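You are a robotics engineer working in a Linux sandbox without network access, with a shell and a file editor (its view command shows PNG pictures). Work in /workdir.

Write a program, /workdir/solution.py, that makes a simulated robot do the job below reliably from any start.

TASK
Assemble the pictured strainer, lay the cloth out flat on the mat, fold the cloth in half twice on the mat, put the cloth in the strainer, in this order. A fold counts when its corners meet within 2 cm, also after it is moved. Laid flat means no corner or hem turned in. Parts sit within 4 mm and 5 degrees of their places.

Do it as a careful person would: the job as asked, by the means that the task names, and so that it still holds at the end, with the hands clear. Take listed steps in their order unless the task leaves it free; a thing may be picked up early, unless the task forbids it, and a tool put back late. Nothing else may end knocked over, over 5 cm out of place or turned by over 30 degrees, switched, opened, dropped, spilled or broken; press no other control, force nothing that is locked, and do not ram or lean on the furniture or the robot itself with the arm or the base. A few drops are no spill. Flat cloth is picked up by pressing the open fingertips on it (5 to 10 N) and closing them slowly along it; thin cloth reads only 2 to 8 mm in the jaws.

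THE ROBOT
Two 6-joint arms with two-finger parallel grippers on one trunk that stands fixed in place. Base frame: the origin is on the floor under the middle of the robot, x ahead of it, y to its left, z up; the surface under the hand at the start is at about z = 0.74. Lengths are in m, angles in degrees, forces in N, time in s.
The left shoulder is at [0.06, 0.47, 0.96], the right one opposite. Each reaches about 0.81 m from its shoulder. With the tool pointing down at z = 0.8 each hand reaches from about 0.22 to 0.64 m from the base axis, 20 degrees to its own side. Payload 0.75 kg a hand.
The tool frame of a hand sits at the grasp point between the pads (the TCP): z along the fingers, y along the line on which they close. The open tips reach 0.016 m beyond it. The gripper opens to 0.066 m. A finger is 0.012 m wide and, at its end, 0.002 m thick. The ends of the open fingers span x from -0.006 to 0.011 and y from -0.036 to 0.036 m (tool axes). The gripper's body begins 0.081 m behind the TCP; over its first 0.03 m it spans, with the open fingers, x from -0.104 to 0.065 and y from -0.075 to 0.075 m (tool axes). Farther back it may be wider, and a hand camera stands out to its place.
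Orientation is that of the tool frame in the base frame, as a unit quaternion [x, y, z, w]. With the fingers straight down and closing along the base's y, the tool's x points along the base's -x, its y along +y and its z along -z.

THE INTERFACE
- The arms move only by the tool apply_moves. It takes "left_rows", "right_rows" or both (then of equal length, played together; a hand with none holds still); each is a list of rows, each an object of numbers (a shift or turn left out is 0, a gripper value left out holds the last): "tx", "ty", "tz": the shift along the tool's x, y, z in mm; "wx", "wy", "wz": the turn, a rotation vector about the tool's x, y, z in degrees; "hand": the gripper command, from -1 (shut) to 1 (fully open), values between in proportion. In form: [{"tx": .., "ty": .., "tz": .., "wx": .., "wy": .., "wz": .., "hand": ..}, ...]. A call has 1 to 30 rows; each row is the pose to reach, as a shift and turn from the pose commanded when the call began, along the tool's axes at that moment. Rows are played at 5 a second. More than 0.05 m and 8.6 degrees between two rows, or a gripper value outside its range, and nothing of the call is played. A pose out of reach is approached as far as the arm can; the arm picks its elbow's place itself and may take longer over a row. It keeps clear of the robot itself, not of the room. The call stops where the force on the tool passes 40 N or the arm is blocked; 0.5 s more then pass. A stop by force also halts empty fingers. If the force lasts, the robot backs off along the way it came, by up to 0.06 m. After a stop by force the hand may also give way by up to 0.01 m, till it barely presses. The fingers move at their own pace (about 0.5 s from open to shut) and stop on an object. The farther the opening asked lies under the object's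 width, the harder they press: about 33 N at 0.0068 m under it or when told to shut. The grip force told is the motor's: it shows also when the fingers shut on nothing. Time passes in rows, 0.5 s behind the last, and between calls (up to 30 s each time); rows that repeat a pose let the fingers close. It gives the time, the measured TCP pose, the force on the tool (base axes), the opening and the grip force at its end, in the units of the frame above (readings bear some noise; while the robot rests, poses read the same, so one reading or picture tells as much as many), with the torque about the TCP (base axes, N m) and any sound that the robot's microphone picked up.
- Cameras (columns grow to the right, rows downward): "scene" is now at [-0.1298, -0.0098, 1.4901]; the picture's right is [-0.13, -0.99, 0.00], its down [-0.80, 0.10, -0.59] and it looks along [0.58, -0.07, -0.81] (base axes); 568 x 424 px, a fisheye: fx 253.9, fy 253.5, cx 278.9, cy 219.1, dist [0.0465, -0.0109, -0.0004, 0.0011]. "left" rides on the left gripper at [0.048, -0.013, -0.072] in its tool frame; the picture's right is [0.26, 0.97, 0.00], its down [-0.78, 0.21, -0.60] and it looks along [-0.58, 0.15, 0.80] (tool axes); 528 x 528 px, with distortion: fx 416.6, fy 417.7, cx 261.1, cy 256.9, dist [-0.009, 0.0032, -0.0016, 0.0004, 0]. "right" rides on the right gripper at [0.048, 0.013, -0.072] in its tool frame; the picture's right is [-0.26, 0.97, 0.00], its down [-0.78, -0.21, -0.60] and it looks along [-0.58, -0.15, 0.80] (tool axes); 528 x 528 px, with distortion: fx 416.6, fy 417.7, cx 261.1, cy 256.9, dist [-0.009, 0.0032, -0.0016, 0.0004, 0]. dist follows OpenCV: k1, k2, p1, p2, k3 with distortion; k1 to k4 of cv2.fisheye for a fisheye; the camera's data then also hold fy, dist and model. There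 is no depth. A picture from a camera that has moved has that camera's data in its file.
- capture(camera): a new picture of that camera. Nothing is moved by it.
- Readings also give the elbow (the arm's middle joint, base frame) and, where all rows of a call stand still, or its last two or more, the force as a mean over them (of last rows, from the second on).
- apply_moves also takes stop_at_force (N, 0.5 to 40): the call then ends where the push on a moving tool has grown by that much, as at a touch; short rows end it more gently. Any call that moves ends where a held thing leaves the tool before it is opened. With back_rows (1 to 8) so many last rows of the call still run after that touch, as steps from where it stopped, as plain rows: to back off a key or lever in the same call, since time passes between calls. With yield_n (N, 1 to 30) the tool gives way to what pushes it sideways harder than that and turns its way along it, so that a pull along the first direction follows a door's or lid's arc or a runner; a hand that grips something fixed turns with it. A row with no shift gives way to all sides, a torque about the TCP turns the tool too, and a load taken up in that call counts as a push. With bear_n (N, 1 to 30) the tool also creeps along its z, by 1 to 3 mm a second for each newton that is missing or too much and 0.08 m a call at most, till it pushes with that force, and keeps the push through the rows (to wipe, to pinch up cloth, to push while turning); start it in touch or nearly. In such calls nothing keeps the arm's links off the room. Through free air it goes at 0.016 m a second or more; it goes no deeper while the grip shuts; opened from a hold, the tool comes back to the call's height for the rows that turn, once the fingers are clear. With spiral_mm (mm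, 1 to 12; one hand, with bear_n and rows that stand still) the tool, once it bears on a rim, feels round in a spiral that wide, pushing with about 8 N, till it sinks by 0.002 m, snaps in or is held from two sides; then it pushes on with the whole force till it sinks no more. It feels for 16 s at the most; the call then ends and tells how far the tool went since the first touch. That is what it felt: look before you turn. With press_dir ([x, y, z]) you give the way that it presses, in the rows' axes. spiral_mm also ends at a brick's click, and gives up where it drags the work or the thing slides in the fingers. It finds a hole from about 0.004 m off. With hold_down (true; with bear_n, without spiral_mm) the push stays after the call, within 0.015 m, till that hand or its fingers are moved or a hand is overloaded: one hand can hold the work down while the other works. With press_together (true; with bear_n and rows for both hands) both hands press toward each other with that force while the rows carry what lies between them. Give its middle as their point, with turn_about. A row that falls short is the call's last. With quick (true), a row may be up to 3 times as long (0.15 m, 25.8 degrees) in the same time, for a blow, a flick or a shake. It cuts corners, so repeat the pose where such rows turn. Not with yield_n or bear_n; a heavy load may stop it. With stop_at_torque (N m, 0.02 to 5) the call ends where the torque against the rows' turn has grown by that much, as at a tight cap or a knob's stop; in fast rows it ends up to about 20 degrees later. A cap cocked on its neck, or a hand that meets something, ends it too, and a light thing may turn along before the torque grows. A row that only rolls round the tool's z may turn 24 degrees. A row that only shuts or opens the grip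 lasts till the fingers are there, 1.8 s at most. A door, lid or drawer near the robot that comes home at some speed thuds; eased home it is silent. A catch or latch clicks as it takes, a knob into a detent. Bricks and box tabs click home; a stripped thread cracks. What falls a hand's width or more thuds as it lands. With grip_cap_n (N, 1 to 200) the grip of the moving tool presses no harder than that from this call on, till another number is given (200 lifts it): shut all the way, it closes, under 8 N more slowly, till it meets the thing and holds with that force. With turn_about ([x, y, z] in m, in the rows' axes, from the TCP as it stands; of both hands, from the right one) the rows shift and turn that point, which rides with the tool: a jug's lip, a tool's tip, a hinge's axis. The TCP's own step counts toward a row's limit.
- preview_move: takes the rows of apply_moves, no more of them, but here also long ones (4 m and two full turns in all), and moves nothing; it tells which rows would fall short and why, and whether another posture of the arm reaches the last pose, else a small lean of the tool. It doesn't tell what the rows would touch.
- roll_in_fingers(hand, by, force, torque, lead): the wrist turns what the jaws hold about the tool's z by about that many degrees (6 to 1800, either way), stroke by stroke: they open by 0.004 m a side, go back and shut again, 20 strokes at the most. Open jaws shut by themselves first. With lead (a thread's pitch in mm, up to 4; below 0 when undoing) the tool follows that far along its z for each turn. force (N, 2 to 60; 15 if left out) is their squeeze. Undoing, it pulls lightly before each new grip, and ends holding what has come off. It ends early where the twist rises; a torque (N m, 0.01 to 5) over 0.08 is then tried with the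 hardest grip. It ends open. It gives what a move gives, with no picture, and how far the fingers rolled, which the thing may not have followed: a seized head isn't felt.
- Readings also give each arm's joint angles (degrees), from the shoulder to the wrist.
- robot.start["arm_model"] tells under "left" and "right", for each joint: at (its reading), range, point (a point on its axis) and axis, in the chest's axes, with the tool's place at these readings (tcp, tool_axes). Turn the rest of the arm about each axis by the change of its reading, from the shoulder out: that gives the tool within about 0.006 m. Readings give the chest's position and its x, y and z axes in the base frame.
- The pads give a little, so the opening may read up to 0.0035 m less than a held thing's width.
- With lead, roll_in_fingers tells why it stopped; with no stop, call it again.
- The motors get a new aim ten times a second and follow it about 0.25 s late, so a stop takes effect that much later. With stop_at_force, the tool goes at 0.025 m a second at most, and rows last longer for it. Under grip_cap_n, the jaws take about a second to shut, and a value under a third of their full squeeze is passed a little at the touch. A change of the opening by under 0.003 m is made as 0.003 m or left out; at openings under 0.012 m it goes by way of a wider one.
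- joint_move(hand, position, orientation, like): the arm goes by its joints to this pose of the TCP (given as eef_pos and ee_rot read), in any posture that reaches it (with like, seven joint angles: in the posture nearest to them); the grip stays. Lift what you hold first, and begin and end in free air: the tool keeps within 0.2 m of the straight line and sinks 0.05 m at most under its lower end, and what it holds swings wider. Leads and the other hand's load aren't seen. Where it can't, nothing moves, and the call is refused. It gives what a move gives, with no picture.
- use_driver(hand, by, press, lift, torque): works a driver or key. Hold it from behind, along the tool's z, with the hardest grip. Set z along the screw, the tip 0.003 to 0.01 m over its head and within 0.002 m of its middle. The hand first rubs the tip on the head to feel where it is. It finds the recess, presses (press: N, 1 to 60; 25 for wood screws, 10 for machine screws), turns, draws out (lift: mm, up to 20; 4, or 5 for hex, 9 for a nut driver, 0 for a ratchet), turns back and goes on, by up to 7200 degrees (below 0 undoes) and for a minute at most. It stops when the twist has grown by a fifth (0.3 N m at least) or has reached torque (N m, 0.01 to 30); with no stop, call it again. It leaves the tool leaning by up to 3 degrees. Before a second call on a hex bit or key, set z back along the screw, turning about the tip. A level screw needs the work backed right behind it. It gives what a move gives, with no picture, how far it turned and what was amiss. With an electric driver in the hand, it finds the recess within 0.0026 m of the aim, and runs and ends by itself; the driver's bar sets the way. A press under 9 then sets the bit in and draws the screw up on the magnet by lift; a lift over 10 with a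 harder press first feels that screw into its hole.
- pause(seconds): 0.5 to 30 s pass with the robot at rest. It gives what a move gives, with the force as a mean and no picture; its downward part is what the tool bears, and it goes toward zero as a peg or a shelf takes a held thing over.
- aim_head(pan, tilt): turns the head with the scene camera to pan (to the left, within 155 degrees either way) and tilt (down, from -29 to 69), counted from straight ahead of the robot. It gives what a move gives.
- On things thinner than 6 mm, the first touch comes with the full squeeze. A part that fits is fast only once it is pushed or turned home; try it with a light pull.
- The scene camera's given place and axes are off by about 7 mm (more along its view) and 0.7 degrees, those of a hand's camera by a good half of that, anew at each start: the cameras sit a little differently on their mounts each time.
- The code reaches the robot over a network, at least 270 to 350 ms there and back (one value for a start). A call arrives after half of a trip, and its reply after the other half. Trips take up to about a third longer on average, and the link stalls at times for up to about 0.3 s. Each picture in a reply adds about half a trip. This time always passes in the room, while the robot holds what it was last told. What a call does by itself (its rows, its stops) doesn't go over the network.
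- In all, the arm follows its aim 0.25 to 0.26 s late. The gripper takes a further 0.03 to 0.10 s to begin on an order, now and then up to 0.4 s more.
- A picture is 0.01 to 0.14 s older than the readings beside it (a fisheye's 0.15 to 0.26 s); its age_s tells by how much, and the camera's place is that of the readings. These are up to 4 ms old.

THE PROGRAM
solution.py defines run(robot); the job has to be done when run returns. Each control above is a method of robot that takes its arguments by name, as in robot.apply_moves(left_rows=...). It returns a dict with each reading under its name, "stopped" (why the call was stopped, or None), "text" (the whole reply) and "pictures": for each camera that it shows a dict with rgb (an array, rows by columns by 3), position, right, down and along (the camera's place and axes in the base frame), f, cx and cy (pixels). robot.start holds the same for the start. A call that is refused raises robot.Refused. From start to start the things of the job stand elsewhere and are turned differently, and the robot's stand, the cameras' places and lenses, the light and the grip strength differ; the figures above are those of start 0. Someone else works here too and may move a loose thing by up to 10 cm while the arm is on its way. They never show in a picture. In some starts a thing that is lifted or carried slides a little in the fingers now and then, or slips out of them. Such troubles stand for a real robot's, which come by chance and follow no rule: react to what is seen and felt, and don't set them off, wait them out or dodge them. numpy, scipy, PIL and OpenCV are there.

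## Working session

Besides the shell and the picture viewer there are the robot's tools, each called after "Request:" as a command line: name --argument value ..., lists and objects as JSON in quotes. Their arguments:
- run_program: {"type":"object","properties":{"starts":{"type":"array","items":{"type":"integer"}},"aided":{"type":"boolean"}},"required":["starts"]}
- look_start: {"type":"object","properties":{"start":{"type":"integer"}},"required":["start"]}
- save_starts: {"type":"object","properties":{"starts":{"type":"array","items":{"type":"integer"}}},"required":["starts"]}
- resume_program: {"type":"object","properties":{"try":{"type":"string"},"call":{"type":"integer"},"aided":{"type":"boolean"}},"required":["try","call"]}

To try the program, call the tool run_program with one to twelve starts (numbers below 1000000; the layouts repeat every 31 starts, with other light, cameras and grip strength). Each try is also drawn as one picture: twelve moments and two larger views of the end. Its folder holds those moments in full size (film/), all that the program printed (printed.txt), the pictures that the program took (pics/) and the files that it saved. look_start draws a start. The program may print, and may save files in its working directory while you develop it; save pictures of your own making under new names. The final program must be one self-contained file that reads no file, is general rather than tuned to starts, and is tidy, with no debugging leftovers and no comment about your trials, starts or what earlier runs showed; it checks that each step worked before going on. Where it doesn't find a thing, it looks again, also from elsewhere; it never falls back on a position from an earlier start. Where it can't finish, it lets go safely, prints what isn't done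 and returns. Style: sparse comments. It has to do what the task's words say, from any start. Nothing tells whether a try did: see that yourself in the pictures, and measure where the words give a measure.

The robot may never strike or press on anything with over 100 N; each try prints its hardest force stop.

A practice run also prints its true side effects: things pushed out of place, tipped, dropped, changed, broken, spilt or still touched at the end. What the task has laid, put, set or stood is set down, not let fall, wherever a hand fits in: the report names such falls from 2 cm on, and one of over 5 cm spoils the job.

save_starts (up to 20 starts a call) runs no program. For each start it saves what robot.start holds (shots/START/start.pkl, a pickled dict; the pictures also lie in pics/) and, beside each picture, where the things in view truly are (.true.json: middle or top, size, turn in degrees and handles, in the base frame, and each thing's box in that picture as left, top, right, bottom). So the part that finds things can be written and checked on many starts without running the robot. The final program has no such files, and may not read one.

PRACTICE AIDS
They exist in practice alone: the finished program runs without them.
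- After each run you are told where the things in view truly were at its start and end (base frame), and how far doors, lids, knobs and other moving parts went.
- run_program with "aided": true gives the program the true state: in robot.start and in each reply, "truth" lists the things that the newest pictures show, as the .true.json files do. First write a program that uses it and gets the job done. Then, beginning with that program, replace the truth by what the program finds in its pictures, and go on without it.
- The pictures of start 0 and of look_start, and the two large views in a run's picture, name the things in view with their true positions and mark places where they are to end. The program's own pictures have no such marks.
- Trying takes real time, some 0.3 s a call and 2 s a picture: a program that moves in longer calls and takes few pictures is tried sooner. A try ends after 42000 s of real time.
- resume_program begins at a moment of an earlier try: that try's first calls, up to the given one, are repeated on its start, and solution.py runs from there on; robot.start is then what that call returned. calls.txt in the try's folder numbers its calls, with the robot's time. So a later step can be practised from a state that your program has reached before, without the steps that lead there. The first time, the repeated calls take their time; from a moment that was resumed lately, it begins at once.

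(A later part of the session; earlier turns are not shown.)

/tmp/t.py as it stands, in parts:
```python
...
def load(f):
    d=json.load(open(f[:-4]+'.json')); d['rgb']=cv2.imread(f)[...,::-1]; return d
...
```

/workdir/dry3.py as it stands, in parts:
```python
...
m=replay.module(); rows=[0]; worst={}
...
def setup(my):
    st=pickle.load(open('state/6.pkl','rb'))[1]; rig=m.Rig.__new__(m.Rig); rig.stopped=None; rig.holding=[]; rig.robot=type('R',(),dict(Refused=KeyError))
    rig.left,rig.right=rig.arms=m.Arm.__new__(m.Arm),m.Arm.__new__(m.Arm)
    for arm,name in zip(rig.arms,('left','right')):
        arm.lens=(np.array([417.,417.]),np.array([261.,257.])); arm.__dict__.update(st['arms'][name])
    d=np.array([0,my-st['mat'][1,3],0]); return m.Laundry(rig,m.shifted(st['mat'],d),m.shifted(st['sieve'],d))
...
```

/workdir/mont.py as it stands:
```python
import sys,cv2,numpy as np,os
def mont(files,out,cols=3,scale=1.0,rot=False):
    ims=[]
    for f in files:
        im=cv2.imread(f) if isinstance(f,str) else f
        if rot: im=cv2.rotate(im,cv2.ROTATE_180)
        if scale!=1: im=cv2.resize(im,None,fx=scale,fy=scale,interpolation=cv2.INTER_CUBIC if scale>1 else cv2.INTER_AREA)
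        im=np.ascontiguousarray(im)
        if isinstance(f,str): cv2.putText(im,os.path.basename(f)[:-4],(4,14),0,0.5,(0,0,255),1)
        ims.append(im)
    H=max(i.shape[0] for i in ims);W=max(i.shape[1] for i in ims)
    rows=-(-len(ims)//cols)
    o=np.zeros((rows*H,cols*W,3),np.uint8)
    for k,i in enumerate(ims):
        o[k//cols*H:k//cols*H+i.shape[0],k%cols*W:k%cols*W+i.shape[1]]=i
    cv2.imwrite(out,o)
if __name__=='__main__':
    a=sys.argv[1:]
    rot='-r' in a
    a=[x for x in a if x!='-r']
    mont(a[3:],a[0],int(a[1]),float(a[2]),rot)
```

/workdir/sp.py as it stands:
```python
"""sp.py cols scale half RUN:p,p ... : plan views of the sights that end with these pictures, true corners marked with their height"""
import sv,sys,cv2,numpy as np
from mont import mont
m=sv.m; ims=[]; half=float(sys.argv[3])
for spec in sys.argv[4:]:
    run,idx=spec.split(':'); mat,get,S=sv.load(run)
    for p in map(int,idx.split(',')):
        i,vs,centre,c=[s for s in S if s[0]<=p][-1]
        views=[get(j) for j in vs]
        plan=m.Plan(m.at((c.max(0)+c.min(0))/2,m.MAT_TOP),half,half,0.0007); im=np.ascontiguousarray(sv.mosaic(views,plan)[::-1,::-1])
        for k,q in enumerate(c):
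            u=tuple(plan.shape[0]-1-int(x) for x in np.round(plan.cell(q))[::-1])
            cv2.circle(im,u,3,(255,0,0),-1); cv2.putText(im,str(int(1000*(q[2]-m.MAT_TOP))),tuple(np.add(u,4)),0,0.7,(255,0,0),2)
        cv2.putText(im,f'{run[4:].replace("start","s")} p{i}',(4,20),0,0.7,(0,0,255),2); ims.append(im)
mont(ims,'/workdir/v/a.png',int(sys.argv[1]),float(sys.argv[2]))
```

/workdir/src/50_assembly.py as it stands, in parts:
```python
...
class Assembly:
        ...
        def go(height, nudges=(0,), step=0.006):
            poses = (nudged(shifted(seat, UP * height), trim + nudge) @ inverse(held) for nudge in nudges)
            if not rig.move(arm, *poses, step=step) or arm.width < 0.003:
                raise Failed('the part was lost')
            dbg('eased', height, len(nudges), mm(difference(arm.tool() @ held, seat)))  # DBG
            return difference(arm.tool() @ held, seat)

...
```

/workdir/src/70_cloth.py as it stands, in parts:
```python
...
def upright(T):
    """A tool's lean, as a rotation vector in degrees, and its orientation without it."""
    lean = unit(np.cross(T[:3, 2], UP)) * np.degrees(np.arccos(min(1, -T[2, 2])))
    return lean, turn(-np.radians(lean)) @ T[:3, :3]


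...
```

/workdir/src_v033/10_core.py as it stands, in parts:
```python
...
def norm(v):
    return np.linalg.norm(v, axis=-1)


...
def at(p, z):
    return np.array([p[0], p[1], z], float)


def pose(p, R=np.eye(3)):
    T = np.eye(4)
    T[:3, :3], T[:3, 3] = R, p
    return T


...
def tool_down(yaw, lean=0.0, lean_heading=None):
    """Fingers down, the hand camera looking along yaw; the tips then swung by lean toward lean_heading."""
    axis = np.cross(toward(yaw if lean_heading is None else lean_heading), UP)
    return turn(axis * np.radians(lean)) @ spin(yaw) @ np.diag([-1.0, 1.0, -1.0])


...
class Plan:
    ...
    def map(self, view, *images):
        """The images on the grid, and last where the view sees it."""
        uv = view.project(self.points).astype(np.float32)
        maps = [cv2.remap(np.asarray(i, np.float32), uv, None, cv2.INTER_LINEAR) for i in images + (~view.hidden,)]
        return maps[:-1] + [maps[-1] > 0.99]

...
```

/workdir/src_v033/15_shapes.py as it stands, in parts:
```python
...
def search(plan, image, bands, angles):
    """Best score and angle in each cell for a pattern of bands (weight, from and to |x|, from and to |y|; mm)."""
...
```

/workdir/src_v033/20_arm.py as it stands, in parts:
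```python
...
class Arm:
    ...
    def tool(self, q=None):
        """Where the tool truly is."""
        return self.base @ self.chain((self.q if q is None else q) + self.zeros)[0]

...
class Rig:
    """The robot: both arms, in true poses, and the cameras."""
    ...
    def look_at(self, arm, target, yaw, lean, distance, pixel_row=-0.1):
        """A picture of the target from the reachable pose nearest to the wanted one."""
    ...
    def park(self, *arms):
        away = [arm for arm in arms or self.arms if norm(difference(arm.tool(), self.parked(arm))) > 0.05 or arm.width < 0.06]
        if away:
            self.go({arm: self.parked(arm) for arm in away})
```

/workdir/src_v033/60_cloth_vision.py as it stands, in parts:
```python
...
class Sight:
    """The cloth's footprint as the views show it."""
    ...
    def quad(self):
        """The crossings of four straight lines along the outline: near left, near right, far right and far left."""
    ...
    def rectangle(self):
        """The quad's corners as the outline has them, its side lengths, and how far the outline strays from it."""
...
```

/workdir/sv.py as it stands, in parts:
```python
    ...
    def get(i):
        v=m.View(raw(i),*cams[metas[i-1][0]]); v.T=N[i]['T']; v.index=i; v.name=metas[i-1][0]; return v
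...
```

```bash
cd /workdir && cat dry3.py | head -40; cat > dry9.py <<'E'
from dry3 import *
for my in (-0.05,0,0.05,0.1):
  for x in (0.323,0.398,0.473):
    w=setup(my); rig=w.rig; m.Rig.look=lambda rig,arm=None:arm.tool()
    out=[]
    for z in (0.80,):
      for yaw in (-45,-55,-62,-70,-78,-85,-92,-100):
        rig.park(); rig.go({rig.right:m.pose([x,my-0.325,0.84],m.tool_down(-90))}); rig.holding=[rig.right]
        v=rig.look_at(rig.left,np.array([x,my-0.325,z]),yaw,15,0.37,0); rig.holding=[]
        out.append((yaw,int(m.norm(m.upright(v[0])[0])) if v else None))
    print(my,x,out)
E
python3 dry9.py
```

```text
"""dry3.py [steps]: plans every cloth step kinematically on made-up outlines, for each place of the mat"""
import sys,os,pickle,time,numpy as np,cv2,replay,traceback
os.environ['DBGLOG']='/tmp/dbg.txt'
m=replay.module(); rows=[0]; worst={}
def play(rig,paths,widths=None,forces=None,**o):
    for i in range(len(next(iter(paths.values())))):
        for arm,p in paths.items():
            worst['jump']=max(worst.get('jump',0),np.abs(p[i]-arm.goal).max()); arm.goal=arm.q=arm.aim=p[i]; arm.width=0.0035
        g=m.arm_gap({a:a.q for a in rig.arms}); worst['gap']=min(worst.get('gap',1),g)
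        if g<0.003: worst[traceback.extract_stack()[-3].name+str(traceback.extract_stack()[-3].lineno)]=g
    rows[0]+=len(p); return True
def sync(rig,arm,q): arm.goal=arm.q=arm.aim=q; arm.lost=False
def stretch(w,width):
    w.through(w.line(m.at([0.45,w.place[1]+.015],1.01),TAUT[0])); return TAUT[0]
TAUT=[0.33]; m.Laundry.stretch=stretch; m.DBG['draw']=None
m.Rig.play=play; m.Rig.sync=sync; m.Rig.rest=lambda *a:None; m.Rig.settle=lambda *a:True; m.Rig.look=lambda rig,arm=None:None; m.last_force=lambda a:0
Real=m.Sight
def made(poly):
    s=Real.__new__(Real); poly=np.array(poly,float); s.plan=plan=m.Plan(m.at(poly.mean(0),m.MAT_TOP+0.001),0.3,0.3,0.001)
    mask=np.zeros(plan.shape,np.uint8); cv2.fillPoly(mask,[np.int32(np.round(plan.cell(poly)[:,::-1]))],1); s.mask=mask>0
    s.outline=plan.place(cv2.findContours(mask,0,1)[0][0][:,0,::-1]); s.points=plan.points[s.mask]; s.maps=[]
    s.area=s.mask.sum()*1e-6/m.SIDE**2; s.found=s.whole=True; s.middle=s.points.mean(0); s.shading=lambda p:0.02; s.unlike_corner=lambda *a:0.5; s.seen=np.ones(plan.shape,np.uint8); return s
def setup(my):
    st=pickle.load(open('state/6.pkl','rb'))[1]; rig=m.Rig.__new__(m.Rig); rig.stopped=None; rig.holding=[]; rig.robot=type('R',(),dict(Refused=KeyError))
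    rig.left,rig.right=rig.arms=m.Arm.__new__(m.Arm),m.Arm.__new__(m.Arm)
    for arm,name in zip(rig.arms,('left','right')):
        arm.lens=(np.array([417.,417.]),np.array([261.,257.])); arm.__dict__.update(st['arms'][name])
    d=np.array([0,my-st['mat'][1,3],0]); return m.Laundry(rig,m.shifted(st['mat'],d),m.shifted(st['sieve'],d))
def rect(c,hx,hy,a=0): return [(c+m.spin(a)@[x,y,0])[:2] for x,y in ((-hx,hy),(-hx,-hy),(hx,-hy),(hx,hy))]
-0.05 0.323 [(-45, None), (-55, None), (-62, None), (-70, None), (-78, 22), (-85, 22), (-92, 22), (-100, 22)]
-0.05 0.398 [(-45, None), (-55, None), (-62, 26), (-70, 26), (-78, 26), (-85, 26), (-92, 26), (-100, 25)]
-0.05 0.473 [(-45, None), (-55, 30), (-62, 30), (-70, 26), (-78, 26), (-85, 30), (-92, 30), (-100, 33)]
0 0.323 [(-45, None), (-55, None), (-62, None), (-70, 18), (-78, 18), (-85, 18), (-92, 18), (-100, 18)]
0 0.398 [(-45, None), (-55, 22), (-62, 22), (-70, 18), (-78, 18), (-85, 18), (-92, 22), (-100, 22)]
0 0.473 [(-45, 26), (-55, 26), (-62, 22), (-70, 22), (-78, 22), (-85, 22), (-92, 26), (-100, 29)]
0.05 0.323 [(-45, None), (-55, None), (-62, None), (-70, 14), (-78, 14), (-85, 14), (-92, 14), (-100, 14)]
0.05 0.398 [(-45, 18), (-55, 18), (-62, 14), (-70, 15), (-78, 14), (-85, 14), (-92, 14), (-100, 18)]
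0.05 0.473 [(-45, 22), (-55, 18), (-62, 18), (-70, 18), (-78, 18), (-85, 18), (-92, 22), (-100, 21)]
0.1 0.323 [(-45, None), (-55, None), (-62, 7), (-70, 15), (-78, 15), (-85, 14), (-92, 14), (-100, 14)]
0.1 0.398 [(-45, 14), (-55, 14), (-62, 14), (-70, 15), (-78, 14), (-85, 14), (-92, 14), (-100, 14)]
0.1 0.473 [(-45, 18), (-55, 15), (-62, 15), (-70, 15), (-78, 14), (-85, 14), (-92, 18), (-100, 18)]
```

```bash
cd /workdir && grep -vE "^ |Trace|calib|eased" runs/034_start13/dbg.txt | cut -c1-170 | sed -n 20,62p; tail -12 runs/034_start13/printed.txt | cut -c1-250; grep -E "STOP|SOUND|GAVE|TROUBLE" runs/034_start9/dbg.txt | cut -c1-200 | head
```

```text
[96 176s p29] side dish 2 0.823 [-0.   0.1  0.  -0.  -0.   0. ]
[96 176s p29] held 0.8776 [-0.1 -0.5  1.8 -0.   0.1  0.2]
[111 196s p31] side dish 2 0.963 [-0.   0.1  0.  -0.  -0.   0. ]
[111 196s p31] inspect 1.0 [ 0.6  0.6 -0.4  0.2 -2.3 -0.1] 0.0016
[114 202s p32] rail again 0.8947 [ 0.4  0.4 -0.   0.  -0.  -0.1]
[114 202s p32] grasp [ 0.7297 -0.2975  0.7621] [ 0.5859  0.0474 -0.809 ] 0.0343
[121 212s p32] at grasp [ 2.1  0.4  2.4  0.1 -0.5  0. ] 0.0339 0.0343
[122 213s p32] gripped 0.0213 21.1 [ 1.3 -0.2  0.8 -0.2 -0.4 -0.2]
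[132 230s p34] dish 0.8551568 1.0 [ 0.4009 -0.2748  0.74  ] 0.035 [{'name': 'stoneware dish', 'centre': [0.398, -0.275, 0.765], 'size': [0.24, 0.24, 0.05], 'yaw': -90.0, 
[136 240s p36] rail 0.9637127 0.2736 [ 0.6513 -0.3015  0.74  ] 4.508
[136 240s p36] rail 0.75533843 0.0278 [ 0.5277 -0.5798  0.74  ] -89.9811
[136 240s p36] rail 0.72108835 0.0 [ 0.7342 -0.5804  0.74  ] -90.6616
[136 240s p36] rail 0.53645325 0.125 [ 0.3231 -0.4049  0.74  ] -0.0009
[141 253s p38] side dish 2 0.9837 [-0.4  0.3 -0.   0.  -0.   0.1]
[141 253s p38] fallen 0.046 0.515862 0.0484 [ 0.2643 -0.4406  0.7953] -0.9816 [ 0.2168 -0.2514  0.9433]
[141 253s p38] fallen 0.046 0.3515605 0.4762 [ 0.2512 -0.4592  0.7703] 0.2151 [0.3418 0.2521 0.9053]
[141 253s p38] fallen 0.058 0.5609822 0.3438 [ 0.2621 -0.4557  0.7985] 0.0156 [ 0.3565 -0.0223  0.934 ]
[141 253s p38] fallen 0.058 0.36457402 0.4762 [ 0.2626 -0.4595  0.8   ] 0.0326 [0.3531 0.0861 0.9316]
[141 253s p38] fallen 0.034 0.53830016 0.0 [ 0.2549 -0.4357  0.7697] 1.9656 [0.0068 0.0745 0.9972]
[141 253s p38] fallen 0.034 0.32655206 0.3214 [ 0.6112 -0.1426  0.7709] 12.6491 [-0.3329 -0.3364  0.8809]
[141 253s p38] fallen 0.022 0.5767615 0.0915 [ 0.2435 -0.4356  0.744 ] -0.6396 [ 0.0656 -0.1045  0.9924]
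[141 253s p38] fallen 0.022 0.26767203 0.2692 [ 0.6079 -0.1426  0.7693] 14.6918 [-0.3352 -0.3456  0.8765]
[141 253s p38] true rails [([0.398, -0.274, 0.791], -90.0), ([0.323, -0.274, 0.791], -90.0), ([0.651, -0.3, 0.748], -86.0)]
[144 265s p39] rail again 0.0 [0. 0. 0. 0. 0. 0.]
[149 274s p41] dish 0.85461956 1.0 [ 0.4006 -0.2751  0.74  ] 0.0491 [{'name': 'stoneware dish', 'centre': [0.398, -0.275, 0.765], 'size': [0.24, 0.24, 0.05], 'yaw': -90.0
[153 285s p43] rail 0.96582353 0.2804 [ 0.6513 -0.3013  0.74  ] 4.5575
[153 285s p43] rail 0.77025235 0.0513 [ 0.5328 -0.5802  0.74  ] -90.823
[153 285s p43] rail 0.7382195 0.0328 [ 0.7366 -0.5818  0.74  ] -89.2416
[153 285s p43] rail 0.54198563 0.0784 [ 0.3231 -0.4045  0.74  ] 0.0558
[158 298s p45] side dish 2 0.9804 [-0.   0.7  0.   0.  -0.   0.1]
[158 298s p45] fallen 0.046 0.5336499 0.2542 [ 0.2503 -0.4334  0.7635] -2.2268 [ 0.2483 -0.2903  0.9241]
[158 298s p45] fallen 0.046 0.35996816 0.4918 [ 0.2593 -0.4642  0.7912] -0.0385 [0.3595 0.0622 0.9311]
[158 298s p45] fallen 0.058 0.55820817 0.0303 [ 0.2653 -0.4304  0.8018] 0.9481 [0.2647 0.083  0.9608]
[158 298s p45] fallen 0.058 0.3744133 0.4412 [ 0.2621 -0.4554  0.7991] -0.2408 [ 0.358  -0.0487  0.9325]
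[158 298s p45] fallen 0.034 0.5692214 0.2 [ 0.2565 -0.4351  0.7813] 0.1179 [ 0.3418 -0.2118  0.9156]
[158 298s p45] fallen 0.034 0.32005608 0.2414 [ 0.6069 -0.1402  0.7728] 13.7014 [-0.3164 -0.3437  0.8842]
[158 298s p45] fallen 0.022 0.5840291 0.0 [ 0.248  -0.4343  0.7536] 1.7433 [0.0712 0.0966 0.9928]
[158 298s p45] fallen 0.022 0.27776203 0.2593 [ 0.6071 -0.1385  0.7681] 14.8275 [-0.332  -0.3183  0.8879]
[158 298s p45] true rails [([0.398, -0.274, 0.791], -90.0), ([0.323, -0.274, 0.791], -90.0), ([0.651, -0.3, 0.748], -86.0)]
[161 309s p46] rail again 0.0 [ 0.6  0.1 -0.2  0.1  0.9  0.2]
[166 318s p48] dish 0.8529377 1.0 [ 0.401  -0.2751  0.74  ] -0.0424 [{'name': 'stoneware dish', 'centre': [0.398, -0.275, 0.765], 'size': [0.24, 0.24, 0.05], 'yaw': -90.0
[170 329s p50] rail 0.96391034 0.3178 [ 0.6514 -0.3018  0.74  ] 4.5785
[170 329s p50] true rails [([0.398, -0.274, 0.791], -90.0), ([0.323, -0.274, 0.791], -90.0), ([0.651, -0.3, 0.748], -86.0)]
Stopped because a rail could not be set into its notches. Not done: assemble the strainer, lay the cloth flat, fold the cloth twice, put the cloth in the strainer.
[79 159s p27] STOPPED stopped in row 3 (right hand): the held thing left the tool; the commanded pose is now the measured one
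```

```bash
cd /workdir && grep -l "left the tool" runs/*/dbg.txt | tr '\n' ' '; echo; for f in $(grep -l "left the tool" runs/*/dbg.txt); do echo "$f: $(grep 'left the tool' $f | cut -c1-60 | tr '\n' ' ')"; grep -A40 "left the tool" $f | grep -m1 "true rails" | cut -c1-160; done; grep -l "rail again" runs/*/dbg.txt | wc -l; python3 - <<'E'
import pickle
st,calls,notes=pickle.load(open('/workdir/runs/034_start13/log.pkl','rb'))
for n in range(119,128):
    c=calls[n]; r=c[2]
    print(n+1,c[0],r.get('right_width'),r.get('right_eef_pos'),[ (t['centre'],t.get('tilt')) for t in r.get('truth',[]) if t['name']=='bearer rail' and t['centre'][0]>0.55])
E
grep -h -A2 "grasp \[" runs/*/dbg.txt | grep -E "grasp \[|gripped" | grep -v "at grasp" | paste - - | awk '{print}' | python3 -c "
import sys,re
for l in sys.stdin:
    m=re.search(r'grasp \[(.*?)\] \[(.*?)\].*gripped ([0-9.]+)',l)
    if m:
        p=[float(x) for x in m[1].split()]; z=[float(x) for x in m[2].split()]
        if z[2]>-0.97: print(round(p[0],3),round(p[1],2),int(__import__('math').degrees(__import__('math').acos(-z[2]))),m[3],end=' | ')
"
```

```text
runs/008_start1/dbg.txt runs/008_start10/dbg.txt runs/008_start11/dbg.txt runs/009_start1/dbg.txt runs/009_start2/dbg.txt runs/009_start4/dbg.txt runs/009_start8/dbg.txt runs/018_start10/dbg.txt runs/018_start11/dbg.txt runs/018_start3/dbg.txt runs/018_start8/dbg.txt runs/018_start9/dbg.txt runs/019_start1/dbg.txt runs/019_start11/dbg.txt runs/019_start3/dbg.txt runs/019_start4/dbg.txt runs/019_start8/dbg.txt runs/020_start11/dbg.txt runs/020_start4/dbg.txt runs/020_start5/dbg.txt runs/021_start6/dbg.txt runs/023_start2/dbg.txt runs/023_start3/dbg.txt runs/024_start11/dbg.txt runs/024_start6/dbg.txt runs/024_start8/dbg.txt runs/025_start7/dbg.txt runs/026_start2/dbg.txt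 runs/026_start3/dbg.txt runs/026_start7/dbg.txt runs/026_start9/dbg.txt runs/027_start10/dbg.txt runs/027_start11/dbg.txt runs/027_start3/dbg.txt runs/030_start0/dbg.txt runs/030_start8/dbg.txt runs/030_start9/dbg.txt runs/031_start1/dbg.txt runs/031_start5/dbg.txt runs/032_start6/dbg.txt runs/032_start7/dbg.txt runs/033_start9/dbg.txt runs/034_start12/dbg.txt runs/034_start9/dbg.txt 
runs/008_start1/dbg.txt: [165 270s p40] STOPPED stopped in row 4 (right hand): the he 
runs/008_start10/dbg.txt: [56 115s p22] STOPPED stopped in row 3 (right hand): the hel [222 355s p54] STOPPED stopped in row 1 (right hand): the he 
[74 148s p28] true rails [([0.543, -0.38, 0.757], -91.0), ([0.626, -0.403, 0.757], -81.0), ([0.718, -0.412, 0.757], 87.0)]
runs/008_start11/dbg.txt: [157 259s p39] STOPPED stopped in row 23 (left hand): the he 
runs/009_start1/dbg.txt: [55 108s p20] STOPPED stopped in row 3 (right hand): the hel 
[68 133s p24] true rails [([0.554, -0.252, 0.757], -95.0), ([0.716, -0.315, 0.757], -87.0), ([0.633, -0.25, 0.757], -81.0)]
runs/009_start2/dbg.txt: [285 500s p62] STOPPED stopped in row 2 (left hand): the hel 
runs/009_start4/dbg.txt: [292 526s p67] STOPPED stopped in row 4 (left hand): the hel 
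runs/009_start8/dbg.txt: [188 320s p43] STOPPED stopped in row 7 (left hand): the hel [287 502s p61] STOPPED stopped in row 4 (right hand): the he 
runs/018_start10/dbg.txt: [116 205s p31] STOPPED stopped in row 1 (right hand): the he [241 412s p56] STOPPED stopped in row 8 (left hand): the hel [257 440s p59] STOPPED stopped in row 8 (left hand): the hel [405 731s p86] STOPPED stopped in row 2 (right hand): the he [536 1025s p101] STOPPED stopped in row 2 (right hand): the  [641 1234s p114] STOPPED stopped in row 2 (right hand): the  
[136 240s p37] true rails [([0.324, -0.374, 0.791], -90.0), ([0.627, -0.402, 0.757], -82.0), ([0.718, -0.412, 0.757], 87.0)]
runs/018_start11/dbg.txt: [311 494s p60] STOPPED stopped in row 12 (left hand): the he [476 817s p87] STOPPED stopped in row 2 (left hand): the hel 
runs/018_start3/dbg.txt: [299 533s p61] STOPPED stopped in row 4 (left hand): the hel 
runs/018_start8/dbg.txt: [389 736s p71] STOPPED stopped in row 2 (left hand): the hel 
runs/018_start9/dbg.txt: [150 265s p38] STOPPED stopped in row 3 (right hand): the he [401 648s p77] STOPPED stopped in row 9 (left hand): the hel [419 676s p80] STOPPED stopped in row 8 (left hand): the hel [456 732s p85] STOPPED stopped in row 4 (right hand): the he 
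[163 287s p42] true rails [([0.322, -0.323, 0.791], -90.0), ([0.604, -0.353, 0.757], -85.0), ([0.679, -0.311, 0.757], 91.0)]
runs/019_start1/dbg.txt: [426 579s p80] STOPPED stopped in row 21 (left hand): the he 
runs/019_start11/dbg.txt: [222 326s p50] STOPPED stopped in row 3 (right hand): the he [591 942s p104] STOPPED stopped in row 4 (right hand): the h 
[235 349s p54] true rails [([0.321, -0.275, 0.791], 90.0), ([0.601, -0.26, 0.759], -95.0), ([0.673, -0.314, 0.757], -93.0)]
runs/019_start3/dbg.txt: [505 1050s p83] STOPPED stopped in row 14 (left hand): the h 
runs/019_start4/dbg.txt: [584 1192s p110] STOPPED stopped in row 4 (right hand): the  
runs/019_start8/dbg.txt: [678 1145s p122] STOPPED stopped in row 2 (left hand): the h 
runs/020_start11/dbg.txt: [51 98s p19] STOPPED stopped in row 5 (left hand): the held  
runs/020_start4/dbg.txt: [123 253s p31] STOPPED stopped in row 3 (left hand): the hel 
runs/020_start5/dbg.txt: [186 417s p42] STOPPED stopped in row 3 (left hand): the hel 
runs/021_start6/dbg.txt: [40 84s p5] STOPPED stopped in row 4 (right hand): the held  
runs/023_start2/dbg.txt: [64 122s p7] STOPPED stopped in row 4 (left hand): the held  
runs/023_start3/dbg.txt: [43 87s p5] STOPPED stopped in row 4 (right hand): the held  
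runs/024_start11/dbg.txt: [179 377s p21] STOPPED stopped in row 3 (right hand): the he 
runs/024_start6/dbg.txt: [36 68s p4] STOPPED stopped in row 3 (left hand): the held t 
runs/024_start8/dbg.txt: [161 381s p18] STOPPED stopped in row 13 (right hand): the h 
runs/025_start7/dbg.txt: [103 216s p12] STOPPED stopped in row 3 (left hand): the hel 
runs/026_start2/dbg.txt: [123 300s p15] STOPPED stopped in row 2 (left hand): the hel 
runs/026_start3/dbg.txt: [72 163s p9] STOPPED stopped in row 3 (right hand): the held 
runs/026_start7/dbg.txt: [72 164s p10] STOPPED stopped in row 4 (right hand): the hel 
runs/026_start9/dbg.txt: [75 172s p11] STOPPED stopped in row 4 (left hand): the held 
runs/027_start10/dbg.txt: [137 339s p21] STOPPED stopped in row 4 (left hand): the hel 
runs/027_start11/dbg.txt: [129 301s p17] STOPPED stopped in row 4 (right hand): the he 
runs/027_start3/dbg.txt: [134 290s p14] STOPPED stopped in row 4 (left hand): the hel [162 358s p16] STOPPED stopped in row 4 (right hand): the he 
runs/030_start0/dbg.txt: [92 196s p11] STOPPED stopped in row 3 (left hand): the held [148 319s p20] STOPPED stopped in row 3 (right hand): the he 
runs/030_start8/dbg.txt: [146 339s p20] STOPPED stopped in row 4 (right hand): the he 
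runs/030_start9/dbg.txt: [65 129s p9] STOPPED stopped in row 4 (left hand): the held  
runs/031_start1/dbg.txt: [45 102s p6] STOPPED stopped in row 4 (right hand): the held 
runs/031_start5/dbg.txt: [78 153s p9] STOPPED stopped in row 4 (right hand): the held 
runs/032_start6/dbg.txt: [253 554s p42] STOPPED stopped in row 4 (right hand): the he 
runs/032_start7/dbg.txt: [142 313s p17] STOPPED stopped in row 4 (right hand): the he 
runs/033_start9/dbg.txt: [119 249s p15] STOPPED stopped in row 3 (left hand): the hel 
runs/034_start12/dbg.txt: [295 560s p61] STOPPED stopped in row 3 (left hand): the hel 
runs/034_start9/dbg.txt: [79 159s p27] STOPPED stopped in row 3 (right hand): the hel 
[92 182s p31] true rails [([0.531, -0.375, 0.757], -93.0), ([0.601, -0.354, 0.757], -83.0), ([0.679, -0.311, 0.757], 91.0)]
70
120 apply_moves 0.0339 [0.728, -0.2957, 0.7628] [([0.731, -0.298, 0.757], 0)]
121 apply_moves 0.0339 [0.7288, -0.2966, 0.7624] [([0.731, -0.298, 0.757], 0)]
122 apply_moves 0.0213 [0.7281, -0.2973, 0.7608] [([0.733, -0.298, 0.757], 0)]
123 apply_moves 0.0151 [0.6627, -0.2979, 0.7615] [([0.664, -0.299, 0.76], 35)]
124 apply_moves 0.0302 [0.6632, -0.2978, 0.7619] [([0.659, -0.299, 0.756], 54)]
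125 apply_moves 0.0302 [0.6387, -0.2992, 0.7899] [([0.651, -0.3, 0.748], 90)]
126 apply_moves 0.0661 [0.6379, -0.3003, 0.8559] [([0.651, -0.3, 0.748], 90)]
127 apply_moves 0.0661 [0.6368, -0.3003, 0.8756] [([0.651, -0.3, 0.748], 90)]
128 apply_moves 0.0661 [0.3368, -0.5603, 0.9799] [([0.651, -0.3, 0.748], 90)]
0.662 -0.17 26 0.0151 | 0.759 -0.45 40 0.0213 | 0.715 -0.32 28 0.0152 | 0.548 -0.38 15 0.015 | 0.707 -0.42 19 0.015 | 0.69 -0.32 17 0.0151 | 0.559 -0.37 15 0.015 | 0.688 -0.3 17 0.015 | 0.56 -0.37 15 0.015 | 0.661 -0.17 26 0.0151 | 0.402 -0.37 23 0.0151 | 0.758 -0.44 40 0.0213 | 0.715 -0.32 28 0.0148 | 0.559 -0.37 15 0.015 | 0.687 -0.3 17 0.015 | 0.662 -0.17 26 0.0151 | 0.758 -0.45 40 0.0213 | 0.715 -0.32 28 0.0152 | 0.706 -0.42 19 0.015 | 0.69 -0.32 17 0.0151 | 0.714 -0.32 28 0.0148 | 0.73 -0.3 36 0.0213 | 0.689 -0.23 26 0.0151 | 0.698 -0.36 19 0.015 | 
```

```bash
cd /workdir && for r in 020 021 022 023 024 025 026 027; do echo "-- $r $(cat runs/${r}_start*/dbg.txt | grep -m1 VARIANT | cut -c1-260)"; cat runs/${r}_start*/dbg.txt | awk '/FOLD1/{f=1} /FOLD2|VARIANT|STATE/{f=0} f&&/pinched/' | grep -oE "'(left|right)', 0\.[0-9]+|\[[0-9]+(, [0-9]+)?\]$" | tr -d "'" | sed -e 's/left, 0.00/L/; s/right, 0.00/R/' | tr '\n' ' ' | cut -c1-420; echo; done; grep -h -A3 "CORNER.*True$" runs/*/dbg.txt | grep -E "pinched" | cut -c1-90 | head -30
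```

```text
-- 020 [53 107s p19] VARIANT 0 0 {'hem': 0, 'hem_release': 0, 'way': 180, 'opening': 0.04, 'release': 2, 'two': 1, 'two_opening': 0.05, 'two_press': 8, 'two_release': 2, 'stow': 0, 'anchor': 0.055, 'iron': 4, 'all': 1}

-- 021 [15 26s p1] VARIANT 0 0 {'hem': 0, 'hem_release': 2, 'drag': 0.04, 'opening': 0.04, 'release': 2, 'two': 0, 'two_opening': 0.06, 'two_press': 8, 'two_release': 2, 'bias': 0.008}
R34 [60] R38 [60] R74 L68 [60, 60] R8 [60] L9 R36 [60, 60] 

-- 022 

-- 023 [16 27s p1] VARIANT 0 0 {'hem': 0, 'hem_release': 'plain', 'near': 0, 'opening': 0.04, 'two_opening': 0.06, 'two_press': 8, 'bias': 0.007, 'inset': 0.052, 'edge': 0}
L31 [60] L33 [60] L76 [60] L27 [60] L36 [66] L29 [60] L34 [66] L86 [60] L5 [60] L87 [60] L84 [60] 

-- 024 [15 26s p1] VARIANT 0 0 {'hem': 0, 'hem_release': 'plain', 'near': 0, 'two_opening': 0.05, 'bias': 0.002, 'inset': 0.052, 'spring': 0.006, 'way': -135}
L44 R6 [50, 50] L36 R34 [38, 38] L78 R89 [50, 50] L81 R89 [38, 38] L95 R38 [60, 60] L95 R32 [48, 48] L82 R42 [60, 60] L86 R87 [48, 48] L86 R4 [60, 60] L76 R36 [48, 48] L35 R34 [50, 50] L26 R38 [50, 50] L44 R42 [60, 60] L42 R33 [60, 60] 

-- 025 [15 26s p1] VARIANT 0 0 {'hem': 0, 'hem_release': 'low', 'near': 1, 'margin': 0.008, 'two_opening': 0.044, 'hem_opening': 0.04, 'touch': 0.005, 'two_release': 'sweep', 'bias': 0.001, 'stow': 'tip', 'stow_opening': 0.055, 'spring': 0.007, 'way': -135}
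L18 R36 [40, 44] L21 R38 [40, 44] L36 R18 [44, 40] left, 0.0 R85 [40, 44] L27 [52] L38 R15 [44, 40] L27 R37 [40, 44] L24 R39 [40, 44] 

-- 026 [15 26s p1] VARIANT 0 0 {'hem': 0, 'hem_release': 'low', 'near': 1, 'margin': 0.002, 'two_opening': 0.044, 'hem_opening': 0.04, 'touch': 0.005, 'two_release': 'sweep', 'bias': 0.001, 'stow': 'tip', 'stow_opening': 0.055, 'spring': 0.007, 'way': -135, 'two': 'B
R34 left, 0.0239 [40, 66] R24 left, 0.0262 [40, 66] L38 right, 0.0256 [60, 66] R19 left, 0.0265 [40, 66] L36 right, 0.026 [40, 66] R39 left, 0.0263 [40, 66] R43 left, 0.0246 [60, 66] L39 right, 0.0258 [40, 66] 

-- 027 [15 26s p1] VARIANT 0 0 {'hem': 0, 'hem_release': 'low', 'near': 1, 'margin': 0.0, 'two_opening': 0.044, 'hem_opening': 0.04, 'touch': 0.005, 'two_release': 'sweep', 'bias': 0.001, 'stow': 'fence', 'stow_opening': 0.055, 'spring': 0.007, 'way': -135, 'zcorners
R62 L31 [44, 44] L26 R85 [44, 44] R75 L83 [36, 36] L81 R69 [44, 44] R29 L9 [44, 44] R21 L33 [36, 36] R73 L78 [44, 44] L3 R87 [44, 44] 

[523 1097s p85] pinched [('left', 0.0007, array([-0.4, -2.2,  4.9]))] [26]
[358 725s p68] pinched [('left', 0.0024, array([0. , 0.5, 2.3]))] [26]
[613 1321s p97] pinched [('left', 0.002, array([0.8, 2.4, 2.1]))] [26]
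```

```bash
cd /workdir && cat sv.py | head -50; cat > an50.py <<'E'
import sv,sys,numpy as np
m=sv.m
for spec in sys.argv[1:]:
    run,idx=spec.split(':'); mat,get,S=sv.load(run)
    for p in map(int,idx.split(',')):
        i,vs,centre,c=[s for s in S if s[0]<=p][-1]
        s=m.Sight([get(j) for j in vs],m.at(centre,m.MAT_TOP))
        r=s.rectangle()[0]; q=s.quad(); t=np.array([c[np.argmin(m.norm(c[:,:2]-x[:2]))] for x in q])
        print(run,p,'rect',np.round((r-t)[:,:2]*1000).astype(int).tolist(),'quad',np.round((q-t)[:,:2]*1000).astype(int).tolist(),'z',np.round((t[:,2]-m.MAT_TOP)*1000).astype(int).tolist())
E
python3 an50.py 034_start4:65,94 034_start2:73 034_start15:61 034_start12:107; python3 sp.py 4 0.75 0.17 034_start4:65,68,94,97 034_start2:73,76 034_start15:61,64
```

```text
"""Offline access to the Sights of a run: sights(run) -> list of (pic index, views, centre, true corners)"""
import replay,pickle,numpy as np,cv2,sys,os
from pv import pics
m=replay.module()
def load(run):
    start,calls,notes=pickle.load(open(f'/workdir/runs/{run}/log.pkl','rb'))
    P=pics(run); metas=[(c,p) for call in calls if not isinstance(call[2],str) for c,p in call[2]['pictures'].items()]
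    N={k['index']:k for t,n,k in notes if t=='view'}
    def raw(i):
        p=dict(metas[i-1][1]); p['rgb']=cv2.imread(P[i-1])[...,::-1].copy(); return p
    cache=f'/workdir/runs/{run}/cal.pkl'
    for t,n,k in notes:
        if t=='cal': pickle.dump((k['mat'],k['cams'],k['true_mat']),open(cache,'wb'))
    if not os.path.exists(cache):
        dbg=m.dbg; m.dbg=lambda *a:None; m.DBG['pics']=0
        rec=m.Recorder(replay.Fake('/workdir/runs/'+run)); rig=m.Rig(rec); mat=m.calibrate(rig); m.dbg=dbg
        pickle.dump((mat,{a.name:(a.balance,a.fingers) for a in rig.arms}|{'scene':(rig.scene_balance,None)},np.array(m.truth('mat')[0]['top']) if m.truth('mat') else None),open(cache,'wb'))
    mat,cams,true_mat=pickle.load(open(cache,'rb'))
    def get(i):
        v=m.View(raw(i),*cams[metas[i-1][0]]); v.T=N[i]['T']; v.index=i; v.name=metas[i-1][0]; return v
    out=[]
    for t,n,k in notes:
        if t=='sight':
            c=m.apply(mat,np.array(k['cloth'][0]['own_corners'])-true_mat) if k['cloth'] else None
            out.append((k['views'][-1] if k['views'] else 0,k['views'],k['centre'],c))
    return mat,get,out
def mosaic(views,plan):
    best=np.zeros(plan.shape); im=np.zeros(plan.shape+(3,),np.float32)
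    for v in views:
        rgb,dark,seen=plan.map(v,v.rgb,v.dark); q=seen*(dark<0.5)*(v.eye[2]-plan.z)/m.norm(plan.points-v.eye)**2
        if not best.any(): q=q*10
        im[q>best]=rgb[q>best]; best=np.maximum(best,q)
    return np.ascontiguousarray(np.uint8(np.clip(im,0,255))[...,::-1])
def draw(views,centre,c,label,half=0.22,extra=None):
    plan=m.Plan(m.at(centre,m.MAT_TOP),half,half,0.001); im=mosaic(views,plan)
    pt=lambda p:tuple(int(x) for x in np.round(plan.cell(p))[::-1])
    if extra: extra(im,pt)
    im=np.ascontiguousarray(im[::-1,::-1]); pt2=lambda p:tuple(plan.shape[0]-1-x for x in pt(p))
    if c is not None:
        for k,p in enumerate(c): cv2.circle(im,pt2(p),3,(255,0,0),-1); cv2.putText(im,str(k),tuple(np.add(pt2(p),4)),0,0.5,(255,0,0),2)
    cv2.putText(im,label,(4,20),0,0.7,(0,0,255),2); return im
if __name__=='__main__':
    from mont import mont
    ims=[]
    for spec in sys.argv[3:]:
        run,idx=spec.split(':'); mat,get,S=load(run)
        for k in (range(len(S)) if idx=='*' else map(int,idx.split(','))):
            if k<len(S):
                i,vs,centre,c=S[k]; ims.append(draw([get(j) for j in vs],centre if c is None else (c.max(0)+c.min(0))/2,c,f'{run[4:].replace("start","s")} #{k} p{i}'))
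    mont(ims,'/workdir/v/a.png',int(sys.argv[1]),float(sys.argv[2]))
034_start4 65 rect [[1, -1], [-1, 0], [8, -10], [7, 5]] quad [[1, -1], [-2, 3], [2, -8], [3, 5]] z [1, 1, 9, 10]
034_start4 94 rect [[0, -1], [0, 1], [19, -18], [13, 2]] quad [[5, -2], [0, 2], [9, -11], [12, 0]] z [1, 1, 16, 15]
034_start2 73 rect [[-1, -1], [0, -1], [11, -6], [11, 5]] quad [[-3, -1], [-3, 2], [14, -9], [8, 2]] z [1, 1, 20, 14]
034_start15 61 rect [[1, 0], [0, -2], [5, -1], [4, 9]] quad [[1, -1], [1, -1], [2, -1], [3, 7]] z [4, 1, 4, 7]
034_start12 107 rect [[-3, 1], [2, 0], [14, -8], [4, 1]] quad [[-7, 3], [3, 0], [5, -12], [1, 4]] z [15, 8, 14, 1]
```

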